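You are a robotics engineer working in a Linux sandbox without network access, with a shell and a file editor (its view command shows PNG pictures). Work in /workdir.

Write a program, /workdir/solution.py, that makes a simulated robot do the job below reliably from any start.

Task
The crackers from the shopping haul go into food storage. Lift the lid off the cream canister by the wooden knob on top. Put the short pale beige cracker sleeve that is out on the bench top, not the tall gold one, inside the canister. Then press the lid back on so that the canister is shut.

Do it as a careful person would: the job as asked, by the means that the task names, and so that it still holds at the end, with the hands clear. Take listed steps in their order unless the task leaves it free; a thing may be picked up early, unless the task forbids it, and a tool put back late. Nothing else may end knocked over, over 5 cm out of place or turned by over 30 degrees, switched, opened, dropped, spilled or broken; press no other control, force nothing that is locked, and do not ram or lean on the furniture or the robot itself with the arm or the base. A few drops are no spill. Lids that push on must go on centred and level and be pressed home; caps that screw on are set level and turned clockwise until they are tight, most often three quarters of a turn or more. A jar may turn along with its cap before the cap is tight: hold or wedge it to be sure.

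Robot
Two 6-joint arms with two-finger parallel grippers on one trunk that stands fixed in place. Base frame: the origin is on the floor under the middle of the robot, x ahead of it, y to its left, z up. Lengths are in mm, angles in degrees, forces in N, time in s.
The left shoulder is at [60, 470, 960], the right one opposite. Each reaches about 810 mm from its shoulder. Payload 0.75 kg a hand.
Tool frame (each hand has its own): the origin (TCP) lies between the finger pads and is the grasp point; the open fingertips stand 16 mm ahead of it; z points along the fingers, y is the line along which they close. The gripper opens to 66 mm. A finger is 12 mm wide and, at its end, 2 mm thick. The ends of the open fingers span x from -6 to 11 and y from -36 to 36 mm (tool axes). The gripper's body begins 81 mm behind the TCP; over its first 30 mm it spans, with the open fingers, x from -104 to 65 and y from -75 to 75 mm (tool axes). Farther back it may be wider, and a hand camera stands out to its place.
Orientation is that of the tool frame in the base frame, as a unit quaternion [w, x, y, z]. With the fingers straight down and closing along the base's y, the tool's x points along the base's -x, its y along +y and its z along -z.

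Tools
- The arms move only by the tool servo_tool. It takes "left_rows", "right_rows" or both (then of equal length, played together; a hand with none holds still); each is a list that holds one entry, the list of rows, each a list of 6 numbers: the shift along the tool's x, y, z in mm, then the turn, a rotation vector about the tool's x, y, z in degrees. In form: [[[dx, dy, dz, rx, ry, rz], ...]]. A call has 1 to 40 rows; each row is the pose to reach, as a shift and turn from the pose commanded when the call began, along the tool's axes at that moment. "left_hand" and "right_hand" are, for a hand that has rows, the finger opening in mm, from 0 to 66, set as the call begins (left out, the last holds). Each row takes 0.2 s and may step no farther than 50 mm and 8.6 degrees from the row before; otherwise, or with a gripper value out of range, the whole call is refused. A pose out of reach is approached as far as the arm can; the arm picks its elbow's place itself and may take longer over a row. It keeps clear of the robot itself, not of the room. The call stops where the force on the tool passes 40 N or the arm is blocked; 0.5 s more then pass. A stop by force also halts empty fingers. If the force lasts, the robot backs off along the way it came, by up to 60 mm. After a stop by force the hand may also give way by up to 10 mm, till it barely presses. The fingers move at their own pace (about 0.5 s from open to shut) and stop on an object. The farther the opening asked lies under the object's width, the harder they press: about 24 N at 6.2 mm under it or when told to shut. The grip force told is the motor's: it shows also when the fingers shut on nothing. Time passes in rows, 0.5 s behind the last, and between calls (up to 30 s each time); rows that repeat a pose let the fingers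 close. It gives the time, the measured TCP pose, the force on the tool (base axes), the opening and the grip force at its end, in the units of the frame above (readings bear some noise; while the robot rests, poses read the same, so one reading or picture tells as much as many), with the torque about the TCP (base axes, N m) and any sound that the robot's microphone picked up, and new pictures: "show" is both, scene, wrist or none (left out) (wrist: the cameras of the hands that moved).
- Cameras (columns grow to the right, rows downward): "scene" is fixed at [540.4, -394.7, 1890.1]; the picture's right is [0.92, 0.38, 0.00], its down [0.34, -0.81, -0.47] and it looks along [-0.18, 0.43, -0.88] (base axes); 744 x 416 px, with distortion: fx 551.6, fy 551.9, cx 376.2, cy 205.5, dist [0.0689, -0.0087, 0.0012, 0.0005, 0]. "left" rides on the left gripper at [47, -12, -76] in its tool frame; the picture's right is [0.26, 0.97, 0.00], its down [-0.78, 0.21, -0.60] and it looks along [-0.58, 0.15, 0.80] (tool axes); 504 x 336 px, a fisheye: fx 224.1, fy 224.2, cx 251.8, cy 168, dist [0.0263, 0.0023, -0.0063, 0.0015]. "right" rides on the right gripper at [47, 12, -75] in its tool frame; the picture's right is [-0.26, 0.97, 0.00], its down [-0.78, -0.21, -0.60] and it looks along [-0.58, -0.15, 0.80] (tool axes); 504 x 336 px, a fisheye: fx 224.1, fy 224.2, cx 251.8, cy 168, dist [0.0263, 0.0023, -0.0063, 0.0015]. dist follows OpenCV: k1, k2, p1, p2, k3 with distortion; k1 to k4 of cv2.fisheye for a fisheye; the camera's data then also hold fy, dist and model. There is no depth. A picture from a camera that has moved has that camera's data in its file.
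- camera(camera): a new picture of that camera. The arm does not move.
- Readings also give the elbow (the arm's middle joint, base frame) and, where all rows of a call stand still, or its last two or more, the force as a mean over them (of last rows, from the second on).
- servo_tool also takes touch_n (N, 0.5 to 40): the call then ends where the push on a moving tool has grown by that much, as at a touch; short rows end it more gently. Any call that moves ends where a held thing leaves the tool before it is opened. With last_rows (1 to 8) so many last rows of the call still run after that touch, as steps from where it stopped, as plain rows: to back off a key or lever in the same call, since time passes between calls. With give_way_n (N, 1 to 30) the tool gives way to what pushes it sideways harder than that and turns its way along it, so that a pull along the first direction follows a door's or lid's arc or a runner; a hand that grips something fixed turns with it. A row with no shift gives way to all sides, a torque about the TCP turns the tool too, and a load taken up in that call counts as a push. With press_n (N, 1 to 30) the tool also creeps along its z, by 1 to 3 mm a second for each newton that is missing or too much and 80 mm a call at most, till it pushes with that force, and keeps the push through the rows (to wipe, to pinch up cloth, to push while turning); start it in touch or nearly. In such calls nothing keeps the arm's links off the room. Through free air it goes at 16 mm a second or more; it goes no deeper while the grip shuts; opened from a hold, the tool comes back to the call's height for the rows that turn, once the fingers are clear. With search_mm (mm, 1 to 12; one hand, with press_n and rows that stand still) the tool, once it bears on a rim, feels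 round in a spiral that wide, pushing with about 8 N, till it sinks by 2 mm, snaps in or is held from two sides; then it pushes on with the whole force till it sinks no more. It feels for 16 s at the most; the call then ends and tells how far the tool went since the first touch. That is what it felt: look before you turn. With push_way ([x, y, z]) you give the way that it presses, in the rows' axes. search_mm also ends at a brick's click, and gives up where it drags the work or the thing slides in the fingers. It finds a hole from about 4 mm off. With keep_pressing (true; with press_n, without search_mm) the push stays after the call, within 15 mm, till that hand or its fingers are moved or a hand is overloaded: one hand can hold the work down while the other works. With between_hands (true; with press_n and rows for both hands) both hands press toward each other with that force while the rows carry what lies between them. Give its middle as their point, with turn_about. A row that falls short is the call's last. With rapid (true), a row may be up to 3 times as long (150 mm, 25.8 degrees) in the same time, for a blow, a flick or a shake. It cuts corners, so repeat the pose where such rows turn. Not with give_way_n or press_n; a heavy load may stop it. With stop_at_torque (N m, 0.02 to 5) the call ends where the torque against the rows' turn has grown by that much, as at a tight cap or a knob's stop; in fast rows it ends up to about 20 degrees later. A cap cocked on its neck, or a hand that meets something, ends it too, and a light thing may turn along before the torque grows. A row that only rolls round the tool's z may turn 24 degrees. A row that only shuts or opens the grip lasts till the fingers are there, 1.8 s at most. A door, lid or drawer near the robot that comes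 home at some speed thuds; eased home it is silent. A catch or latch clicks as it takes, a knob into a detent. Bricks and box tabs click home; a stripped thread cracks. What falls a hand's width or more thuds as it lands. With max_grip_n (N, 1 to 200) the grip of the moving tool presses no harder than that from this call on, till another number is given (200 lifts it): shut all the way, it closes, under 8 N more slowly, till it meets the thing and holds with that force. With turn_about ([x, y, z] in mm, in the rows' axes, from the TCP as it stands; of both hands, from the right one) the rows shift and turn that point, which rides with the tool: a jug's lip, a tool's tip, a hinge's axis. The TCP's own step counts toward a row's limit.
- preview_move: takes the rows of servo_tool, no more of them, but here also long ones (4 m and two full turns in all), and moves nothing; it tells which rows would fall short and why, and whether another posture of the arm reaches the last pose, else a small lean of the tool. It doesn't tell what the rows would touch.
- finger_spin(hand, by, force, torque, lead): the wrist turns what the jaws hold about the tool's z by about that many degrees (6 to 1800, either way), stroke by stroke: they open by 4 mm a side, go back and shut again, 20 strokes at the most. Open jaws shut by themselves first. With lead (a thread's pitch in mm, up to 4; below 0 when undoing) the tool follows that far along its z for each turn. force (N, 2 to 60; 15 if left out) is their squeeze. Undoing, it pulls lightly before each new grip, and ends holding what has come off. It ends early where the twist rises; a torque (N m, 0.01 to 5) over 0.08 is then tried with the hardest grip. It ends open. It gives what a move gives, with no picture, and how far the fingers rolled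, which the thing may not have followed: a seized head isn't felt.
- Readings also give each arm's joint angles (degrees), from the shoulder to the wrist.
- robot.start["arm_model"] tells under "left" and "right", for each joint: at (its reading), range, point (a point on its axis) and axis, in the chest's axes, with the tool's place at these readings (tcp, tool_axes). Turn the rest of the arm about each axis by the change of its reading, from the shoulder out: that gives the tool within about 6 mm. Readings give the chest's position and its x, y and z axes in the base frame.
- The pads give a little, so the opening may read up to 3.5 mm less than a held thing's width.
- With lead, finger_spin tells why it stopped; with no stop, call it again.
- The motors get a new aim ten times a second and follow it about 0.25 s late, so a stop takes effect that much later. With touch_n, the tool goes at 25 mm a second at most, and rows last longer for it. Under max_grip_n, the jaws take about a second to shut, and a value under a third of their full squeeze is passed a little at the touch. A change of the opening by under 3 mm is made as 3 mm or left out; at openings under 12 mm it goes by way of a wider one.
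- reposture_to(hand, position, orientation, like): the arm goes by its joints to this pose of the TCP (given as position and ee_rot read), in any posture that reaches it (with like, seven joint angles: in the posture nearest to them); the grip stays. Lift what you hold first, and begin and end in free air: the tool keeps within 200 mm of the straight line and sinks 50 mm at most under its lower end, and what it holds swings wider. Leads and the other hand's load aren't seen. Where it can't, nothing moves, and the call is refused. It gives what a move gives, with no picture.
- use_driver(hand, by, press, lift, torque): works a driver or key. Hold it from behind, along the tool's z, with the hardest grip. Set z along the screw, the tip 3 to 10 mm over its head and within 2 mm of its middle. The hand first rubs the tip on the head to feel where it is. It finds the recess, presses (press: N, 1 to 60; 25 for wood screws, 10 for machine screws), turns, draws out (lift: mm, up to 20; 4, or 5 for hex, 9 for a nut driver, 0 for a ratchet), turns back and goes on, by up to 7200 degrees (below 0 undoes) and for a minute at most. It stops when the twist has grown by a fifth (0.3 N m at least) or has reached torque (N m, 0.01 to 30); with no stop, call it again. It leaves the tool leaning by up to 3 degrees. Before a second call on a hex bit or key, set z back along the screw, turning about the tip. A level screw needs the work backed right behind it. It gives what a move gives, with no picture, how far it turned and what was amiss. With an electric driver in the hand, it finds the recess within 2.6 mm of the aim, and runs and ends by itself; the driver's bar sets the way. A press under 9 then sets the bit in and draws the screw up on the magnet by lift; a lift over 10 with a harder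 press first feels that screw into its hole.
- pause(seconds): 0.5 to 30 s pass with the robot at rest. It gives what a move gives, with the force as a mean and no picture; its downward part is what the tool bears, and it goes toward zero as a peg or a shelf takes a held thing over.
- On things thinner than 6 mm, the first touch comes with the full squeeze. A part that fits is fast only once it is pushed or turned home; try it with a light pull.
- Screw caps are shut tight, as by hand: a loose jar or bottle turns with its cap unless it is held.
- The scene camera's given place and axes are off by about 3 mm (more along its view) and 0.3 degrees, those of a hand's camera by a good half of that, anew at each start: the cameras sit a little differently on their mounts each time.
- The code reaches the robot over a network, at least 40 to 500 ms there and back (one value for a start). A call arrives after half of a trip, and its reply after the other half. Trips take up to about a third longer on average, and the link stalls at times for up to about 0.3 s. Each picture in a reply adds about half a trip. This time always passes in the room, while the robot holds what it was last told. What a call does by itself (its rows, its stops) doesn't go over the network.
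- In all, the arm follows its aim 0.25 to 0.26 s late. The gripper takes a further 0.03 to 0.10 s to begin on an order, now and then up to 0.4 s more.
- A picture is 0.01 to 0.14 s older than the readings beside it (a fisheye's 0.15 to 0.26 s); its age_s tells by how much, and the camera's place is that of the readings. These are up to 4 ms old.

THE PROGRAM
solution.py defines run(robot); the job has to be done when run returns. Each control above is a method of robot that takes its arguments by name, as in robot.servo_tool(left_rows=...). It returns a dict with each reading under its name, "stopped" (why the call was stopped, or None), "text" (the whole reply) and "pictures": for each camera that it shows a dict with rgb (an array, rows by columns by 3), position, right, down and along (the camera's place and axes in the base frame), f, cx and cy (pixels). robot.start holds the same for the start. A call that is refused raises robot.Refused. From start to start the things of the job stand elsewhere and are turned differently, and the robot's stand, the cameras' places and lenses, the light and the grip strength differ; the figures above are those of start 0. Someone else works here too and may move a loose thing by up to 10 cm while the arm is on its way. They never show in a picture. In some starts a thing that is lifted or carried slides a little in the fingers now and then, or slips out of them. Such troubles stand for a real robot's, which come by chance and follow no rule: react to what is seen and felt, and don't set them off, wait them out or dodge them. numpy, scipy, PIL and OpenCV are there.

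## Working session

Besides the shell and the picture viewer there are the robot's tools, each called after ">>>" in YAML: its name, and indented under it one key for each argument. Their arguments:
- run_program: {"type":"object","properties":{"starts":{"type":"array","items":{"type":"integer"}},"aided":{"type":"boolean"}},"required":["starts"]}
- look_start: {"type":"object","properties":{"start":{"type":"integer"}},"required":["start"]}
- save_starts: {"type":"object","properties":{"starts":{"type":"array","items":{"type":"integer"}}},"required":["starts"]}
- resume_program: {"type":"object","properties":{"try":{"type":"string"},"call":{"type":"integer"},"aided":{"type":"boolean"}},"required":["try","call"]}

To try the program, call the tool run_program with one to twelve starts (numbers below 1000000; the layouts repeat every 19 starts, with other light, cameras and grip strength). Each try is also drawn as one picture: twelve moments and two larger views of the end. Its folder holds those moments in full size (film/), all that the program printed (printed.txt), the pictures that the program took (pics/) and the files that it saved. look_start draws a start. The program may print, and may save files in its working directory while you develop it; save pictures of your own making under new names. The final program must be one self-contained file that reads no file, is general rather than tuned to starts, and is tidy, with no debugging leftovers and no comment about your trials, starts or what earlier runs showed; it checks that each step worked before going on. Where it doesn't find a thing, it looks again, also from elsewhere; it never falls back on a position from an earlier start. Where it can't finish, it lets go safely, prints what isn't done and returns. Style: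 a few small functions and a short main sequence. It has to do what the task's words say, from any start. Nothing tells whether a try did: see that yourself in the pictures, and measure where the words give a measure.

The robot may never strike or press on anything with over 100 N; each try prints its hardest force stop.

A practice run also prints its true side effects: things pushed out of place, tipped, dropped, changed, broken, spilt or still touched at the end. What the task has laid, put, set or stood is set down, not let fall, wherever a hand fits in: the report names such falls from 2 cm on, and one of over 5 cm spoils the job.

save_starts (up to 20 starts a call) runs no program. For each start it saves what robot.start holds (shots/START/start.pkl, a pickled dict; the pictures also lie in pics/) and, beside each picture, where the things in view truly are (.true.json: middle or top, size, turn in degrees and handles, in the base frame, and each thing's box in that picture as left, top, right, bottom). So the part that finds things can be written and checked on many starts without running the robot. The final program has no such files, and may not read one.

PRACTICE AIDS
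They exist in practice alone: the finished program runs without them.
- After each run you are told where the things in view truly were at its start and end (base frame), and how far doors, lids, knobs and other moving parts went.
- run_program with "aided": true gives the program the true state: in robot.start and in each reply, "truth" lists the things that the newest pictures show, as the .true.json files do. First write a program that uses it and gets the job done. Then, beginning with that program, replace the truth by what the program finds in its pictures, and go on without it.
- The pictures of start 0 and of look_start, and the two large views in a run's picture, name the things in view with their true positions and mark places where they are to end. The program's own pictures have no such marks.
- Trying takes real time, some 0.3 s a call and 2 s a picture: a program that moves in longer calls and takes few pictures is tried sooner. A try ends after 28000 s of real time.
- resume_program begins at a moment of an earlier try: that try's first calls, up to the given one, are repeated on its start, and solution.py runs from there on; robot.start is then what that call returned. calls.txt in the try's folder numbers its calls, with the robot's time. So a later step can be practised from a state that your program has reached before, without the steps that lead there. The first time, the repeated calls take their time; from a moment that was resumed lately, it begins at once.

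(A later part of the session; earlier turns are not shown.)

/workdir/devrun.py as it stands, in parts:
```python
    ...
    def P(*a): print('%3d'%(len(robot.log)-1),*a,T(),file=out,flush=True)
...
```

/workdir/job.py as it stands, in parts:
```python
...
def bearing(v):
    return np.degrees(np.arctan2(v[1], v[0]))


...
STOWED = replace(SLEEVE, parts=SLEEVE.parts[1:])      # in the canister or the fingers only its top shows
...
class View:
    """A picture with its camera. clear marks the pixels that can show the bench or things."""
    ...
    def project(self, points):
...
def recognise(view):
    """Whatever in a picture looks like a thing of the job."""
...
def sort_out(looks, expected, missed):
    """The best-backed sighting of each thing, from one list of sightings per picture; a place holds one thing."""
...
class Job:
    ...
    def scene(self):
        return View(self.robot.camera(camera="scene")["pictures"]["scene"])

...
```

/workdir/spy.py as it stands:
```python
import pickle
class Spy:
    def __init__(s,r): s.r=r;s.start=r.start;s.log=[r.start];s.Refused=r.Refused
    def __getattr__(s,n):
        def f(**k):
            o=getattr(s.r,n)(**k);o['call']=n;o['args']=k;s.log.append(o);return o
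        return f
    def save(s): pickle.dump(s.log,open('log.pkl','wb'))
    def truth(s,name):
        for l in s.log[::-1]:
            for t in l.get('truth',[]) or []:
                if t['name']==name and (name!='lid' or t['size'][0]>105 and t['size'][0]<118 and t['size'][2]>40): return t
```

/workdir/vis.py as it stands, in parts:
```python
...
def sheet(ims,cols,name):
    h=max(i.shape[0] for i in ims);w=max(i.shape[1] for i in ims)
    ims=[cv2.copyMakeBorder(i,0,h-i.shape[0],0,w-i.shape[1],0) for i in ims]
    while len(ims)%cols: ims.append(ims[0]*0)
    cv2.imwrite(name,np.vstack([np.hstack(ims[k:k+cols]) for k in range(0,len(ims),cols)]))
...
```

>>> run_program:
  starts: [84,85,86,87,88,89,90,91,92,93,94,95]

```text
start 84: the program ran to its end; ended at 397 s after 164 calls; force stops 0; side effects: none; picture: runs/027_start84/film.png
truly, at the start (base frame, mm): canister middle [451.0, -95.0, 927.0], turned -90.0 degrees; chicken cracker sleeve middle [431.0, 105.0, 920.0], turned -90.0 degrees; lid middle [451.0, -95.0, 1003.0], turned -90.0 degrees; butter cracker sleeve middle [441.0, 275.0, 959.0], turned -90.0 degrees; flap middle [628.0, 706.0, 1072.0], turned to -0.0 degrees (shut 0.0, open 170.0)
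truly, at the end (base frame, mm): canister middle [448.0, -96.0, 927.0], turned -90.0 degrees; butter cracker sleeve middle [441.0, 275.0, 959.0], turned -90.0 degrees; lid middle [448.0, -96.0, 1003.0], turned -90.0 degrees
truly, parts that move: flap turns from 0 (shut) to 170 (open) degrees: -0 at the start, -0 to -0 on the way, -0 at the end; bench scale tare button slides from 0 (shut) to 2 (open) mm: -0 at the start, -0 to -0 on the way, -0 at the end; clip turns from 0 (shut) to 100 (open) degrees: 0 at the start, 0 to 0 on the way, 0 at the end; ink pad lid turns from 0 (shut) to 180 (open) degrees: -0 at the start, -0 to -0 on the way, -0 at the end; print key slides from 0 (shut) to 3 (open) mm: -0 at the start, -0 to -0 on the way, -0 at the end; right bench cupboard door turns from 0 (shut) to 108 (open) degrees: 0 at the start, 0 to 0 on the way, 0 at the end; cash key slides from 0 (shut) to 3 (open) mm: -0 at the start, -0 to -0 on the way, -0 at the end; total key slides from 0 (shut) to 3 (open) mm: -0 at the start, -0 to -0 on the way, -0 at the end

start 85: the program ran to its end; ended at 434 s after 172 calls; force stops 0; side effects: none; picture: runs/027_start85/film.png
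truly, at the start (base frame, mm): canister middle [501.0, -45.0, 927.0], turned -90.0 degrees; chicken cracker sleeve middle [481.0, 155.0, 920.0], turned -90.0 degrees; lid middle [501.0, -45.0, 1003.0], turned -90.0 degrees; butter cracker sleeve middle [491.0, 325.0, 959.0], turned -90.0 degrees
truly, at the end (base frame, mm): canister middle [501.0, -45.0, 927.0], turned -89.0 degrees; butter cracker sleeve middle [491.0, 325.0, 959.0], turned -90.0 degrees; lid middle [501.0, -45.0, 1003.0], turned -91.0 degrees
truly, parts that move: bench scale tare button slides from 0 (shut) to 2 (open) mm: -0 at the start, -0 to -0 on the way, -0 at the end; clip turns from 0 (shut) to 100 (open) degrees: 0 at the start, 0 to 0 on the way, 0 at the end; ink pad lid turns from 0 (shut) to 180 (open) degrees: -0 at the start, -0 to -0 on the way, -0 at the end; print key slides from 0 (shut) to 3 (open) mm: -0 at the start, -0 to -0 on the way, -0 at the end; clip turns from 0 (shut) to 100 (open) degrees: 0 at the start, 0 to 0 on the way, 0 at the end; clip turns from 0 (shut) to 100 (open) degrees: 0 at the start, 0 to 0 on the way, 0 at the end; right bench cupboard door turns from 0 (shut) to 108 (open) degrees: 0 at the start, 0 to 0 on the way, 0 at the end; cash key slides from 0 (shut) to 3 (open) mm: -0 at the start, -0 to -0 on the way, -0 at the end

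start 86: the program ran to its end; ended at 516 s after 185 calls; force stops 0; side effects: none; picture: runs/027_start86/film.png
truly, at the start (base frame, mm): canister middle [401.0, -145.0, 927.0], turned -90.0 degrees; chicken cracker sleeve middle [381.0, 55.0, 920.0], turned -90.0 degrees; lid middle [401.0, -145.0, 1003.0], turned -90.0 degrees; butter cracker sleeve middle [391.0, 225.0, 959.0], turned -90.0 degrees; flap middle [578.0, 656.0, 1072.0], turned to -0.0 degrees (shut 0.0, open 170.0); butter cracker box middle [578.0, 656.0, 966.0], turned 84.0 degrees; bench scale tare button middle [564.0, -305.0, 879.0], slid to -0.0 (shut 0.0, open 2.0); flap middle [668.0, 627.0, 1050.0], turned to -0.0 degrees (shut 0.0, open 170.0); clip middle [612.0, -365.0, 928.0], turned to 0.0 degrees (shut 0.0, open 100.0); cash drawer middle [417.0, 420.0, 749.0], slid to 0.0 (shut 0.0, open 270.0)
truly, at the end (base frame, mm): canister middle [404.0, -143.0, 927.0], turned -91.0 degrees; butter cracker sleeve middle [391.0, 225.0, 959.0], turned -90.0 degrees; lid middle [404.0, -144.0, 1002.0], turned -92.0 degrees; flap middle [578.0, 656.0, 1072.0], turned to -0.0 degrees (shut 0.0, open 170.0); clip middle [612.0, -365.0, 928.0], turned to 0.0 degrees (shut 0.0, open 100.0); bench scale tare button middle [564.0, -305.0, 879.0], slid to -0.0 (shut 0.0, open 2.0); large food tub lid middle [620.0, -510.0, 936.0], turned -87.0 degrees
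truly, parts that move: flap turns from 0 (shut) to 170 (open) degrees: -0 at the start, -0 to -0 on the way, -0 at the end; bench scale tare button slides from 0 (shut) to 2 (open) mm: -0 at the start, -0 to -0 on the way, -0 at the end; flap turns from 0 (shut) to 170 (open) degrees: -0 at the start, -0 to -0 on the way, -0 at the end; clip turns from 0 (shut) to 100 (open) degrees: 0 at the start, 0 to 0 on the way, 0 at the end; cash drawer slides from 0 (shut) to 270 (open) mm: 0 at the start, 0 to 0 on the way, 0 at the end; flap turns from 0 (shut) to 170 (open) degrees: -0 at the start, -0 to -0 on the way, -0 at the end; ink pad lid turns from 0 (shut) to 180 (open) degrees: -0 at the start, -0 to -0 on the way, -0 at the end; cash key slides from 0 (shut) to 3 (open) mm: -0 at the start, -0 to -0 on the way, -0 at the end
Starting over: there is no way to bring the sleeve to the canister
Starting over: there is no way to bring the sleeve to the canister
Starting over: there is no way to bring the sleeve to the canister
Starting over: there is no way to bring the sleeve to the canister

start 87: the program ran to its end; ended at 385 s after 164 calls; force stops 0; side effects: none; picture: runs/027_start87/film.png
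truly, at the start (base frame, mm): canister middle [401.0, -145.0, 927.0], turned -90.0 degrees; chicken cracker sleeve middle [381.0, 55.0, 920.0], turned -90.0 degrees; lid middle [401.0, -145.0, 1003.0], turned -90.0 degrees; butter cracker sleeve middle [391.0, 225.0, 959.0], turned -90.0 degrees; flap middle [578.0, 657.0, 1072.0], turned to -0.0 degrees (shut 0.0, open 170.0); butter cracker box middle [578.0, 657.0, 966.0], turned 84.0 degrees; flap middle [668.0, 627.0, 1050.0], turned to -0.0 degrees (shut 0.0, open 170.0); clip middle [612.0, -365.0, 928.0], turned to 0.0 degrees (shut 0.0, open 100.0); cash drawer middle [417.0, 420.0, 749.0], slid to 0.0 (shut 0.0, open 270.0)
truly, at the end (base frame, mm): canister middle [399.0, -141.0, 927.0], turned -90.0 degrees; butter cracker sleeve middle [391.0, 225.0, 959.0], turned -90.0 degrees; lid middle [399.0, -141.0, 1003.0], turned -90.0 degrees; flap middle [578.0, 657.0, 1072.0], turned to -0.0 degrees (shut 0.0, open 170.0); clip middle [612.0, -365.0, 928.0], turned to 0.0 degrees (shut 0.0, open 100.0); bench scale tare button middle [564.0, -305.0, 879.0], slid to -0.0 (shut 0.0, open 2.0); large food tub lid middle [620.0, -510.0, 936.0], turned -87.0 degrees
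truly, parts that move: flap turns from 0 (shut) to 170 (open) degrees: -0 at the start, -0 to -0 on the way, -0 at the end; flap turns from 0 (shut) to 170 (open) degrees: -0 at the start, -0 to -0 on the way, -0 at the end; clip turns from 0 (shut) to 100 (open) degrees: 0 at the start, 0 to 0 on the way, 0 at the end; cash drawer slides from 0 (shut) to 270 (open) mm: 0 at the start, 0 to 0 on the way, 0 at the end; flap turns from 0 (shut) to 170 (open) degrees: -0 at the start, -0 to -0 on the way, -0 at the end; bench scale tare button slides from 0 (shut) to 2 (open) mm: -0 at the start, -0 to -0 on the way, -0 at the end; ink pad lid turns from 0 (shut) to 180 (open) degrees: -0 at the start, -0 to -0 on the way, -0 at the end; right bench cupboard door turns from 0 (shut) to 108 (open) degrees: 0 at the start, 0 to 0 on the way, 0 at the end

start 88: the program ran to its end; ended at 656 s after 254 calls; force stops 0; side effects: none; picture: runs/027_start88/film.png
truly, at the start (base frame, mm): canister middle [401.0, -95.0, 927.0], turned -90.0 degrees; chicken cracker sleeve middle [381.0, 105.0, 920.0], turned -90.0 degrees; lid middle [401.0, -95.0, 1003.0], turned -90.0 degrees; butter cracker sleeve middle [391.0, 275.0, 959.0], turned -90.0 degrees; flap middle [578.0, 706.0, 1072.0], turned to -0.0 degrees (shut 0.0, open 170.0); butter cracker box middle [578.0, 706.0, 966.0], turned 84.0 degrees; flap middle [668.0, 677.0, 1050.0], turned to -0.0 degrees (shut 0.0, open 170.0); cash drawer middle [417.0, 470.0, 749.0], slid to 0.0 (shut 0.0, open 270.0)
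truly, at the end (base frame, mm): canister middle [404.0, -92.0, 927.0], turned -90.0 degrees; butter cracker sleeve middle [391.0, 275.0, 959.0], turned -90.0 degrees; lid middle [404.0, -92.0, 1003.0], turned -90.0 degrees; clip middle [612.0, -315.0, 928.0], turned to 0.0 degrees (shut 0.0, open 100.0); large food tub lid middle [620.0, -460.0, 936.0], turned -87.0 degrees; bench scale tare button middle [564.0, -255.0, 879.0], slid to -0.0 (shut 0.0, open 2.0); flap middle [578.0, 706.0, 1072.0], turned to -0.0 degrees (shut 0.0, open 170.0)
truly, parts that move: flap turns from 0 (shut) to 170 (open) degrees: -0 at the start, -0 to -0 on the way, -0 at the end; flap turns from 0 (shut) to 170 (open) degrees: -0 at the start, -0 to -0 on the way, -0 at the end; cash drawer slides from 0 (shut) to 270 (open) mm: 0 at the start, 0 to 0 on the way, 0 at the end; flap turns from 0 (shut) to 170 (open) degrees: -0 at the start, -0 to -0 on the way, -0 at the end; bench scale tare button slides from 0 (shut) to 2 (open) mm: -0 at the start, -0 to -0 on the way, -0 at the end; clip turns from 0 (shut) to 100 (open) degrees: 0 at the start, 0 to 0 on the way, 0 at the end; ink pad lid turns from 0 (shut) to 180 (open) degrees: -0 at the start, -0 to -0 on the way, -0 at the end; print key slides from 0 (shut) to 3 (open) mm: -0 at the start, -0 to -0 on the way, -0 at the end
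Starting over: the lid did not snap home

start 89: the program ran to its end; ended at 429 s after 164 calls; force stops 0; side effects: none; picture: runs/027_start89/film.png
truly, at the start (base frame, mm): canister middle [501.0, -45.0, 927.0], turned -90.0 degrees; chicken cracker sleeve middle [481.0, 155.0, 920.0], turned -90.0 degrees; lid middle [501.0, -45.0, 1003.0], turned -90.0 degrees; butter cracker sleeve middle [491.0, 325.0, 959.0], turned -90.0 degrees
truly, at the end (base frame, mm): canister middle [503.0, -44.0, 927.0], turned -90.0 degrees; butter cracker sleeve middle [491.0, 325.0, 959.0], turned -90.0 degrees; lid middle [503.0, -44.0, 1003.0], turned -90.0 degrees
truly, parts that move: clip turns from 0 (shut) to 100 (open) degrees: 0 at the start, 0 to 0 on the way, 0 at the end; bench scale tare button slides from 0 (shut) to 2 (open) mm: -0 at the start, -0 to -0 on the way, -0 at the end; ink pad lid turns from 0 (shut) to 180 (open) degrees: -0 at the start, -0 to -0 on the way, -0 at the end; print key slides from 0 (shut) to 3 (open) mm: -0 at the start, -0 to -0 on the way, -0 at the end; right bench cupboard door turns from 0 (shut) to 108 (open) degrees: 0 at the start, 0 to 0 on the way, 0 at the end; cash key slides from 0 (shut) to 3 (open) mm: -0 at the start, -0 to -0 on the way, -0 at the end; total key slides from 0 (shut) to 3 (open) mm: -0 at the start, -0 to -0 on the way, -0 at the end; no sale key slides from 0 (shut) to 3 (open) mm: -0 at the start, -0 to -0 on the way, -0 at the end

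start 90: the program ran to its end; ended at 403 s after 166 calls; force stops 0; side effects: none; picture: runs/027_start90/film.png
truly, at the start (base frame, mm): canister middle [451.0, -95.0, 927.0], turned -90.0 degrees; chicken cracker sleeve middle [431.0, 105.0, 920.0], turned -90.0 degrees; lid middle [451.0, -95.0, 1003.0], turned -90.0 degrees; butter cracker sleeve middle [441.0, 275.0, 959.0], turned -90.0 degrees; flap middle [628.0, 706.0, 1072.0], turned to -0.0 degrees (shut 0.0, open 170.0)
truly, at the end (base frame, mm): canister middle [453.0, -90.0, 927.0], turned -91.0 degrees; butter cracker sleeve middle [441.0, 275.0, 959.0], turned -90.0 degrees; lid middle [453.0, -91.0, 1003.0], turned -90.0 degrees
truly, parts that move: flap turns from 0 (shut) to 170 (open) degrees: -0 at the start, -0 to -0 on the way, -0 at the end; bench scale tare button slides from 0 (shut) to 2 (open) mm: -0 at the start, -0 to -0 on the way, -0 at the end; clip turns from 0 (shut) to 100 (open) degrees: 0 at the start, 0 to 0 on the way, 0 at the end; ink pad lid turns from 0 (shut) to 180 (open) degrees: -0 at the start, -0 to -0 on the way, -0 at the end; print key slides from 0 (shut) to 3 (open) mm: -0 at the start, -0 to -0 on the way, -0 at the end; right bench cupboard door turns from 0 (shut) to 108 (open) degrees: 0 at the start, 0 to 0 on the way, 0 at the end; cash key slides from 0 (shut) to 3 (open) mm: -0 at the start, -0 to -0 on the way, -0 at the end; total key slides from 0 (shut) to 3 (open) mm: -0 at the start, -0 to -0 on the way, -0 at the end

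start 91: the program ran to its end; ended at 423 s after 178 calls; force stops 0; side effects: none; picture: runs/027_start91/film.png
truly, at the start (base frame, mm): canister middle [551.0, -95.0, 927.0], turned -90.0 degrees; chicken cracker sleeve middle [531.0, 105.0, 920.0], turned -90.0 degrees; lid middle [551.0, -95.0, 1003.0], turned -90.0 degrees; butter cracker sleeve middle [541.0, 275.0, 959.0], turned -90.0 degrees
truly, at the end (base frame, mm): canister middle [550.0, -92.0, 927.0], turned -90.0 degrees; butter cracker sleeve middle [541.0, 275.0, 959.0], turned -90.0 degrees; lid middle [550.0, -92.0, 1003.0], turned -90.0 degrees
truly, parts that move: bench scale tare button slides from 0 (shut) to 2 (open) mm: -0 at the start, -0 to -0 on the way, -0 at the end; clip turns from 0 (shut) to 100 (open) degrees: 0 at the start, 0 to 0 on the way, 0 at the end; ink pad lid turns from 0 (shut) to 180 (open) degrees: -0 at the start, -0 to -0 on the way, -0 at the end; print key slides from 0 (shut) to 3 (open) mm: -0 at the start, -0 to -0 on the way, -0 at the end; right bench cupboard door turns from 0 (shut) to 108 (open) degrees: 0 at the start, 0 to 0 on the way, 0 at the end; cash key slides from 0 (shut) to 3 (open) mm: -0 at the start, -0 to -0 on the way, -0 at the end; total key slides from 0 (shut) to 3 (open) mm: -0 at the start, -0 to -0 on the way, -0 at the end; no sale key slides from 0 (shut) to 3 (open) mm: -0 at the start, -0 to -0 on the way, -0 at the end

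start 92: the program ran to its end; ended at 437 s after 164 calls; force stops 0; side effects: none; picture: runs/027_start92/film.png
truly, at the start (base frame, mm): canister middle [401.0, -95.0, 927.0], turned -90.0 degrees; chicken cracker sleeve middle [381.0, 105.0, 920.0], turned -90.0 degrees; lid middle [401.0, -95.0, 1003.0], turned -90.0 degrees; butter cracker sleeve middle [391.0, 275.0, 959.0], turned -90.0 degrees; ink pad lid middle [583.0, 125.0, 876.0], turned to -0.0 degrees (shut 0.0, open 180.0); bench scale tare button middle [564.0, -255.0, 879.0], slid to -0.0 (shut 0.0, open 2.0); ink pad middle [584.0, 125.0, 865.0], turned -90.0 degrees
truly, at the end (base frame, mm): canister middle [403.0, -94.0, 927.0], turned -90.0 degrees; butter cracker sleeve middle [391.0, 275.0, 959.0], turned -90.0 degrees; lid middle [403.0, -94.0, 1003.0], turned -90.0 degrees; large food tub lid middle [620.0, -460.0, 936.0], turned -87.0 degrees; clip middle [612.0, -315.0, 928.0], turned to 0.0 degrees (shut 0.0, open 100.0); bench scale tare button middle [564.0, -255.0, 879.0], slid to -0.0 (shut 0.0, open 2.0); large food tub middle [620.0, -460.0, 899.0], turned -87.0 degrees; flap middle [578.0, 706.0, 1072.0], turned to -0.0 degrees (shut 0.0, open 170.0)
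truly, parts that move: ink pad lid turns from 0 (shut) to 180 (open) degrees: -0 at the start, -0 to -0 on the way, -0 at the end; bench scale tare button slides from 0 (shut) to 2 (open) mm: -0 at the start, -0 to -0 on the way, -0 at the end; clip turns from 0 (shut) to 100 (open) degrees: 0 at the start, 0 to 0 on the way, 0 at the end; flap turns from 0 (shut) to 170 (open) degrees: -0 at the start, -0 to -0 on the way, -0 at the end; print key slides from 0 (shut) to 3 (open) mm: -0 at the start, -0 to -0 on the way, -0 at the end; cash key slides from 0 (shut) to 3 (open) mm: -0 at the start, -0 to -0 on the way, -0 at the end; total key slides from 0 (shut) to 3 (open) mm: -0 at the start, -0 to -0 on the way, -0 at the end; no sale key slides from 0 (shut) to 3 (open) mm: -0 at the start, -0 to -0 on the way, -0 at the end

start 93: the program ran to its end; ended at 420 s after 172 calls; force stops 0; side effects: none; picture: runs/027_start93/film.png
truly, at the start (base frame, mm): canister middle [551.0, -95.0, 927.0], turned -90.0 degrees; chicken cracker sleeve middle [531.0, 105.0, 920.0], turned -90.0 degrees; lid middle [551.0, -95.0, 1003.0], turned -90.0 degrees; butter cracker sleeve middle [541.0, 275.0, 959.0], turned -90.0 degrees
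truly, at the end (base frame, mm): canister middle [544.0, -90.0, 927.0], turned -90.0 degrees; butter cracker sleeve middle [541.0, 275.0, 959.0], turned -90.0 degrees; lid middle [544.0, -90.0, 1003.0], turned -91.0 degrees
truly, parts that move: bench scale tare button slides from 0 (shut) to 2 (open) mm: -0 at the start, -0 to -0 on the way, -0 at the end; clip turns from 0 (shut) to 100 (open) degrees: 0 at the start, 0 to 0 on the way, 0 at the end; ink pad lid turns from 0 (shut) to 180 (open) degrees: -0 at the start, -0 to -0 on the way, -0 at the end; right bench cupboard door turns from 0 (shut) to 108 (open) degrees: 0 at the start, 0 to 0 on the way, 0 at the end; cash key slides from 0 (shut) to 3 (open) mm: -0 at the start, -0 to -0 on the way, -0 at the end; total key slides from 0 (shut) to 3 (open) mm: -0 at the start, -0 to -0 on the way, -0 at the end; no sale key slides from 0 (shut) to 3 (open) mm: -0 at the start, -0 to -0 on the way, -0 at the end; print key slides from 0 (shut) to 3 (open) mm: -0 at the start, -0 to -0 on the way, -0 at the end

start 94: the program ran to its end; ended at 420 s after 168 calls; force stops 0; side effects: none; picture: runs/027_start94/film.png
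truly, at the start (base frame, mm): canister middle [401.0, -45.0, 927.0], turned -90.0 degrees; chicken cracker sleeve middle [381.0, 155.0, 920.0], turned -90.0 degrees; lid middle [401.0, -45.0, 1003.0], turned -90.0 degrees; butter cracker sleeve middle [391.0, 325.0, 959.0], turned -90.0 degrees; large food tub lid middle [620.0, -410.0, 936.0], turned -87.0 degrees; large food tub middle [620.0, -410.0, 899.0], turned -87.0 degrees; clip middle [612.0, -265.0, 928.0], turned to 0.0 degrees (shut 0.0, open 100.0)
truly, at the end (base frame, mm): canister middle [406.0, -43.0, 927.0], turned -91.0 degrees; butter cracker sleeve middle [391.0, 325.0, 959.0], turned -90.0 degrees; lid middle [406.0, -43.0, 1003.0], turned -89.0 degrees; large food tub lid middle [620.0, -410.0, 936.0], turned -87.0 degrees; clip middle [612.0, -265.0, 928.0], turned to 0.0 degrees (shut 0.0, open 100.0); coin middle [570.0, 290.0, 861.0], turned 60.0 degrees
truly, parts that move: clip turns from 0 (shut) to 100 (open) degrees: 0 at the start, 0 to 0 on the way, 0 at the end; ink pad lid turns from 0 (shut) to 180 (open) degrees: -0 at the start, -0 to -0 on the way, -0 at the end; bench scale tare button slides from 0 (shut) to 2 (open) mm: -0 at the start, -0 to -0 on the way, -0 at the end; print key slides from 0 (shut) to 3 (open) mm: -0 at the start, -0 to -0 on the way, -0 at the end; cash key slides from 0 (shut) to 3 (open) mm: -0 at the start, -0 to -0 on the way, -0 at the end; total key slides from 0 (shut) to 3 (open) mm: -0 at the start, -0 to -0 on the way, -0 at the end; no sale key slides from 0 (shut) to 3 (open) mm: -0 at the start, -0 to -0 on the way, -0 at the end

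start 95: the program ran to its end; ended at 653 s after 238 calls; force stops 0; side effects: none; picture: runs/027_start95/film.png
truly, at the start (base frame, mm): canister middle [501.0, -45.0, 927.0], turned -90.0 degrees; chicken cracker sleeve middle [481.0, 155.0, 920.0], turned -90.0 degrees; lid middle [501.0, -45.0, 1003.0], turned -90.0 degrees; butter cracker sleeve middle [491.0, 325.0, 959.0], turned -90.0 degrees
truly, at the end (base frame, mm): canister middle [497.0, -52.0, 927.0], turned -89.0 degrees; butter cracker sleeve middle [491.0, 325.0, 959.0], turned -90.0 degrees; lid middle [497.0, -52.0, 1003.0], turned -88.0 degrees
truly, parts that move: clip turns from 0 (shut) to 100 (open) degrees: 0 at the start, 0 to 0 on the way, 0 at the end; ink pad lid turns from 0 (shut) to 180 (open) degrees: -0 at the start, -0 to -0 on the way, -0 at the end; bench scale tare button slides from 0 (shut) to 2 (open) mm: -0 at the start, -0 to -0 on the way, -0 at the end; print key slides from 0 (shut) to 3 (open) mm: -0 at the start, -0 to -0 on the way, -0 at the end; right bench cupboard door turns from 0 (shut) to 108 (open) degrees: 0 at the start, 0 to 0 on the way, 0 at the end; cash key slides from 0 (shut) to 3 (open) mm: -0 at the start, -0 to -0 on the way, -0 at the end; total key slides from 0 (shut) to 3 (open) mm: -0 at the start, -0 to -0 on the way, -0 at the end; no sale key slides from 0 (shut) to 3 (open) mm: -0 at the start, -0 to -0 on the way, -0 at the end
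Starting over: the lid did not snap home
```

```bash
cd /workdir; ls runs/027_start86 runs/027_start86/pics | head -30 | tr '\n' ' '; cat > verify.py <<'E'
import sys,glob,json,cv2,numpy as np
from vis import sheet
from job import View
LAY={**dict.fromkeys((0,2,7,9,13),(501,-45)),**dict.fromkeys((1,18),(401,-45)),**dict.fromkeys((3,15,17),(551,-95)),**dict.fromkeys((4,12,16),(401,-95)),**dict.fromkeys((5,8,14),(451,-95)),**dict.fromkeys((6,10,11),(401,-145))}
ims=[]
for d in sorted(glob.glob('runs/%s_*'%sys.argv[1]),key=lambda d:int(d.split('start')[1])):
    n=int(d.split('start')[1]);P=sorted(glob.glob(d+'/pics/*scene.png'));row=[]
    for f in P[-2:]:
        im=cv2.imread(f);j=json.load(open(f[:-4]+'.json'));j['rgb']=im[:,:,::-1];j.setdefault('model','pinhole')
        c=View(j).project(np.array([*LAY[n%19],960.])+[0,70,0]).astype(int);h=95
        row.append(cv2.copyMakeBorder(im,h,h,h,h,0)[c[1]:c[1]+2*h,c[0]+15:c[0]+2*h-15])
    im=np.hstack(row);cv2.putText(im,str(n),(2,14),0,.5,(0,0,255),2);ims.append(im)
sheet(ims,4,'view/a.png')
E
python verify.py 027
```

```text
runs/027_start86: calls.txt film film.png pics printed.txt solution.py  runs/027_start86/pics: 000_left.json 000_left.png 000_right.json 000_right.png 000_scene.json 000_scene.png 008_scene.json 008_scene.png 010_left.json 010_left.png 013_right.json 013_right.png 018_right.json 018_right.png 020_right.json 020_right.png 024_right.json 024_right.png 028_right.json 028_right.png 034_right.json 
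```

View /workdir/view/a.png

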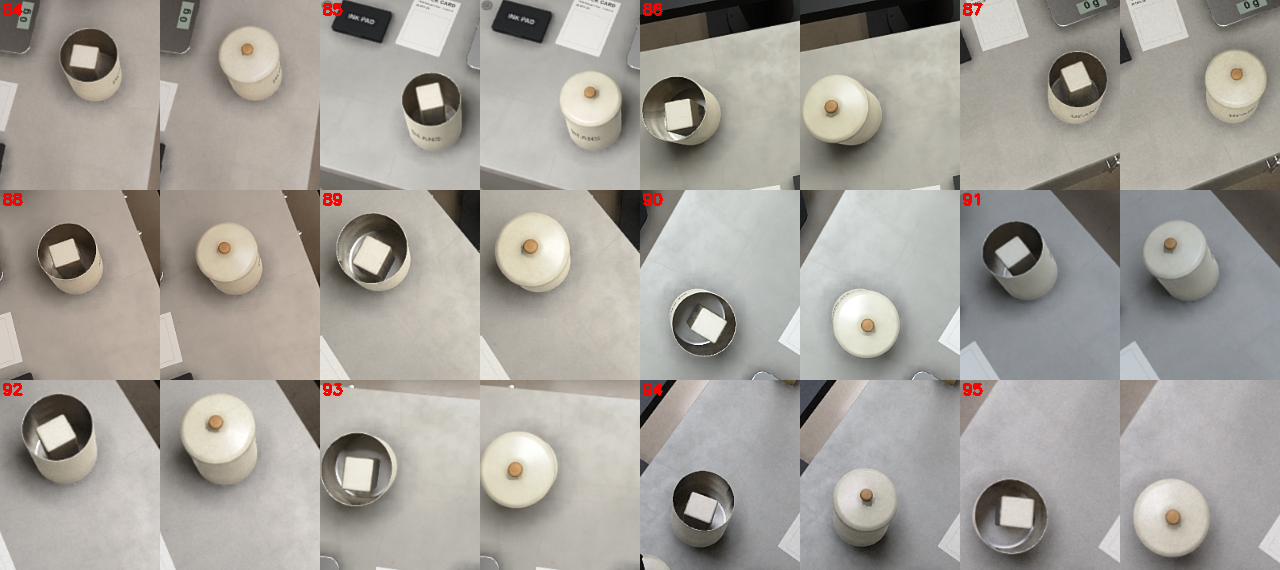

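```bash
cd /workdir; cat > stub_dev.py <<'E'
import sys
sys.path.insert(0,'/workdir')
from devrun import run
E
cp stub_dev.py solution.py; cat > t_rec2.py <<'E'
import sys,glob,json,cv2,numpy as np,job as J
from job import *
np.set_printoptions(precision=0,suppress=True,linewidth=200)
def load(f):
    im=cv2.imread(f);j=json.load(open(f[:-4]+'.json'));j['rgb']=np.ascontiguousarray(im[:,:,::-1]);return j
d=sys.argv[1];P=sorted(glob.glob(d+'/pics/*.png'))
S=[i for i,f in enumerate(P) if 'scene' in f and i>2]
for i in S[int(sys.argv[2]):int(sys.argv[3])]:
    pics=[load(f) for f in P[i:i+3]];looks=[]
    for p in pics:
        v=View(p)
        if v.on_hand: v.clear=1-cv2.dilate((v.lab[...,0]<36).astype(np.float32),np.ones((7,7)))
        looks.append([t for t in recognise(v) if t.shape is not STOWED])
    print(P[i][-13:],'; '.join('%s %s y%.0f %.2f'%(t.shape.name[:5],t.pos,bearing(t.rot[:,0]),t.score) for t in sort_out(looks,[],[]).values()))
E
python t_rec2.py runs/027_start86 0 9
```

```text
008_scene.png lid [ 406. -145.  981.] y0 0.86; tall  [399. 224. 860.] y0 0.96; short [388.  54. 860.] y1 0.87; canis [ 406. -145.  860.] y0 0.00
045_scene.png lid [ 408. -336.  860.] y0 0.86; canis [ 414. -146.  860.] y-0 0.95; tall  [400. 224. 860.] y0 0.92; short [387.  55. 860.] y1 0.86
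051_scene.png lid [ 408. -336.  860.] y0 0.87; canis [ 414. -146.  860.] y-0 0.94; tall  [399. 225. 860.] y0 0.92; short [387.  53. 860.] y1 0.83
087_scene.png lid [ 408. -336.  860.] y0 0.85; tall  [399. 224. 860.] y1 0.95; canis [ 414. -146.  860.] y-0 0.94
100_scene.png lid [ 408. -336.  860.] y0 0.85; canis [ 414. -146.  860.] y-0 0.94; tall  [399. 224. 860.] y1 0.93
105_scene.png canis [ 413. -146.  860.] y-0 0.95; lid [ 408. -336.  860.] y0 0.85; tall  [399. 224. 860.] y0 0.94
110_scene.png lid [ 408. -336.  860.] y0 0.85; canis [ 414. -146.  860.] y-0 0.95; tall  [400. 225. 860.] y0 0.92; short [328. -30. 860.] y0 0.72
115_scene.png canis [ 414. -146.  860.] y-0 0.95; lid [ 408. -336.  860.] y0 0.84; tall  [399. 225. 860.] y0 0.93; short [322. -25. 860.] y3 0.86
148_scene.png lid [ 416. -341.  860.] y0 0.89; canis [ 414. -146.  860.] y-0 0.94; tall  [399. 225. 860.] y1 0.92; short [436. 291. 860.] y7 0.71
```

>>> run_program:
  starts: [86,88,95]
  aided: true

```text
start 86: the program ran to its end; ended at 427 s after 163 calls; force stops 0; side effects: none; picture: runs/028_start86/film.png
truly, at the start (base frame, mm): canister middle [401.0, -145.0, 927.0], turned -90.0 degrees; chicken cracker sleeve middle [381.0, 55.0, 920.0], turned -90.0 degrees; lid middle [401.0, -145.0, 1003.0], turned -90.0 degrees; butter cracker sleeve middle [391.0, 225.0, 959.0], turned -90.0 degrees; flap middle [578.0, 656.0, 1072.0], turned to -0.0 degrees (shut 0.0, open 170.0); butter cracker box middle [578.0, 656.0, 966.0], turned 84.0 degrees; bench scale tare button middle [564.0, -305.0, 879.0], slid to -0.0 (shut 0.0, open 2.0); flap middle [668.0, 627.0, 1050.0], turned to -0.0 degrees (shut 0.0, open 170.0); clip middle [612.0, -365.0, 928.0], turned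 to 0.0 degrees (shut 0.0, open 100.0); cash drawer middle [417.0, 420.0, 749.0], slid to 0.0 (shut 0.0, open 270.0)
truly, at the end (base frame, mm): canister middle [403.0, -145.0, 927.0], turned -89.0 degrees; butter cracker sleeve middle [391.0, 225.0, 959.0], turned -90.0 degrees; lid middle [403.0, -145.0, 1003.0], turned -91.0 degrees; flap middle [578.0, 656.0, 1072.0], turned to -0.0 degrees (shut 0.0, open 170.0); clip middle [612.0, -365.0, 928.0], turned to 0.0 degrees (shut 0.0, open 100.0); bench scale tare button middle [564.0, -305.0, 879.0], slid to -0.0 (shut 0.0, open 2.0); large food tub lid middle [620.0, -510.0, 936.0], turned -87.0 degrees
truly, parts that move: flap turns from 0 (shut) to 170 (open) degrees: -0 at the start, -0 to -0 on the way, -0 at the end; bench scale tare button slides from 0 (shut) to 2 (open) mm: -0 at the start, -0 to -0 on the way, -0 at the end; flap turns from 0 (shut) to 170 (open) degrees: -0 at the start, -0 to -0 on the way, -0 at the end; clip turns from 0 (shut) to 100 (open) degrees: 0 at the start, 0 to 0 on the way, 0 at the end; cash drawer slides from 0 (shut) to 270 (open) mm: 0 at the start, 0 to 0 on the way, 0 at the end; flap turns from 0 (shut) to 170 (open) degrees: -0 at the start, -0 to -0 on the way, -0 at the end; ink pad lid turns from 0 (shut) to 180 (open) degrees: -0 at the start, -0 to -0 on the way, -0 at the end; cash key slides from 0 (shut) to 3 (open) mm: -0 at the start, -0 to -0 on the way, -0 at the end
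Starting over: there is no way to bring the sleeve to the canister

start 88: the program ran to its end; ended at 502 s after 184 calls; force stops 0; side effects: none; picture: runs/028_start88/film.png
truly, at the start (base frame, mm): canister middle [401.0, -95.0, 927.0], turned -90.0 degrees; chicken cracker sleeve middle [381.0, 105.0, 920.0], turned -90.0 degrees; lid middle [401.0, -95.0, 1003.0], turned -90.0 degrees; butter cracker sleeve middle [391.0, 275.0, 959.0], turned -90.0 degrees; flap middle [578.0, 706.0, 1072.0], turned to -0.0 degrees (shut 0.0, open 170.0); butter cracker box middle [578.0, 706.0, 966.0], turned 84.0 degrees; flap middle [668.0, 677.0, 1050.0], turned to -0.0 degrees (shut 0.0, open 170.0); cash drawer middle [417.0, 470.0, 749.0], slid to 0.0 (shut 0.0, open 270.0)
truly, at the end (base frame, mm): canister middle [401.0, -92.0, 927.0], turned -92.0 degrees; butter cracker sleeve middle [391.0, 275.0, 959.0], turned -90.0 degrees; lid middle [401.0, -92.0, 1003.0], turned -91.0 degrees; clip middle [612.0, -315.0, 928.0], turned to 0.0 degrees (shut 0.0, open 100.0); large food tub lid middle [620.0, -460.0, 936.0], turned -87.0 degrees; bench scale tare button middle [564.0, -255.0, 879.0], slid to -0.0 (shut 0.0, open 2.0); flap middle [578.0, 706.0, 1072.0], turned to -0.0 degrees (shut 0.0, open 170.0)
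truly, parts that move: flap turns from 0 (shut) to 170 (open) degrees: -0 at the start, -0 to -0 on the way, -0 at the end; flap turns from 0 (shut) to 170 (open) degrees: -0 at the start, -0 to -0 on the way, -0 at the end; cash drawer slides from 0 (shut) to 270 (open) mm: 0 at the start, 0 to 0 on the way, 0 at the end; flap turns from 0 (shut) to 170 (open) degrees: -0 at the start, -0 to -0 on the way, -0 at the end; bench scale tare button slides from 0 (shut) to 2 (open) mm: -0 at the start, -0 to -0 on the way, -0 at the end; clip turns from 0 (shut) to 100 (open) degrees: 0 at the start, 0 to 0 on the way, 0 at the end; ink pad lid turns from 0 (shut) to 180 (open) degrees: -0 at the start, -0 to -0 on the way, -0 at the end; print key slides from 0 (shut) to 3 (open) mm: -0 at the start, -0 to -0 on the way, -0 at the end

start 95: the program ran to its end; ended at 663 s after 242 calls; force stops 0; side effects: none; picture: runs/028_start95/film.png
truly, at the start (base frame, mm): canister middle [501.0, -45.0, 927.0], turned -90.0 degrees; chicken cracker sleeve middle [481.0, 155.0, 920.0], turned -90.0 degrees; lid middle [501.0, -45.0, 1003.0], turned -90.0 degrees; butter cracker sleeve middle [491.0, 325.0, 959.0], turned -90.0 degrees
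truly, at the end (base frame, mm): canister middle [501.0, -50.0, 927.0], turned -92.0 degrees; butter cracker sleeve middle [491.0, 325.0, 959.0], turned -90.0 degrees; lid middle [501.0, -50.0, 1003.0], turned -87.0 degrees
truly, parts that move: clip turns from 0 (shut) to 100 (open) degrees: 0 at the start, 0 to 0 on the way, 0 at the end; ink pad lid turns from 0 (shut) to 180 (open) degrees: -0 at the start, -0 to -0 on the way, -0 at the end; bench scale tare button slides from 0 (shut) to 2 (open) mm: -0 at the start, -0 to -0 on the way, -0 at the end; print key slides from 0 (shut) to 3 (open) mm: -0 at the start, -0 to -0 on the way, -0 at the end; right bench cupboard door turns from 0 (shut) to 108 (open) degrees: 0 at the start, 0 to 0 on the way, 0 at the end; cash key slides from 0 (shut) to 3 (open) mm: -0 at the start, -0 to -0 on the way, -0 at the end; total key slides from 0 (shut) to 3 (open) mm: -0 at the start, -0 to -0 on the way, -0 at the end; no sale key slides from 0 (shut) to 3 (open) mm: -0 at the start, -0 to -0 on the way, -0 at the end
Starting over: the lid did not snap home
```

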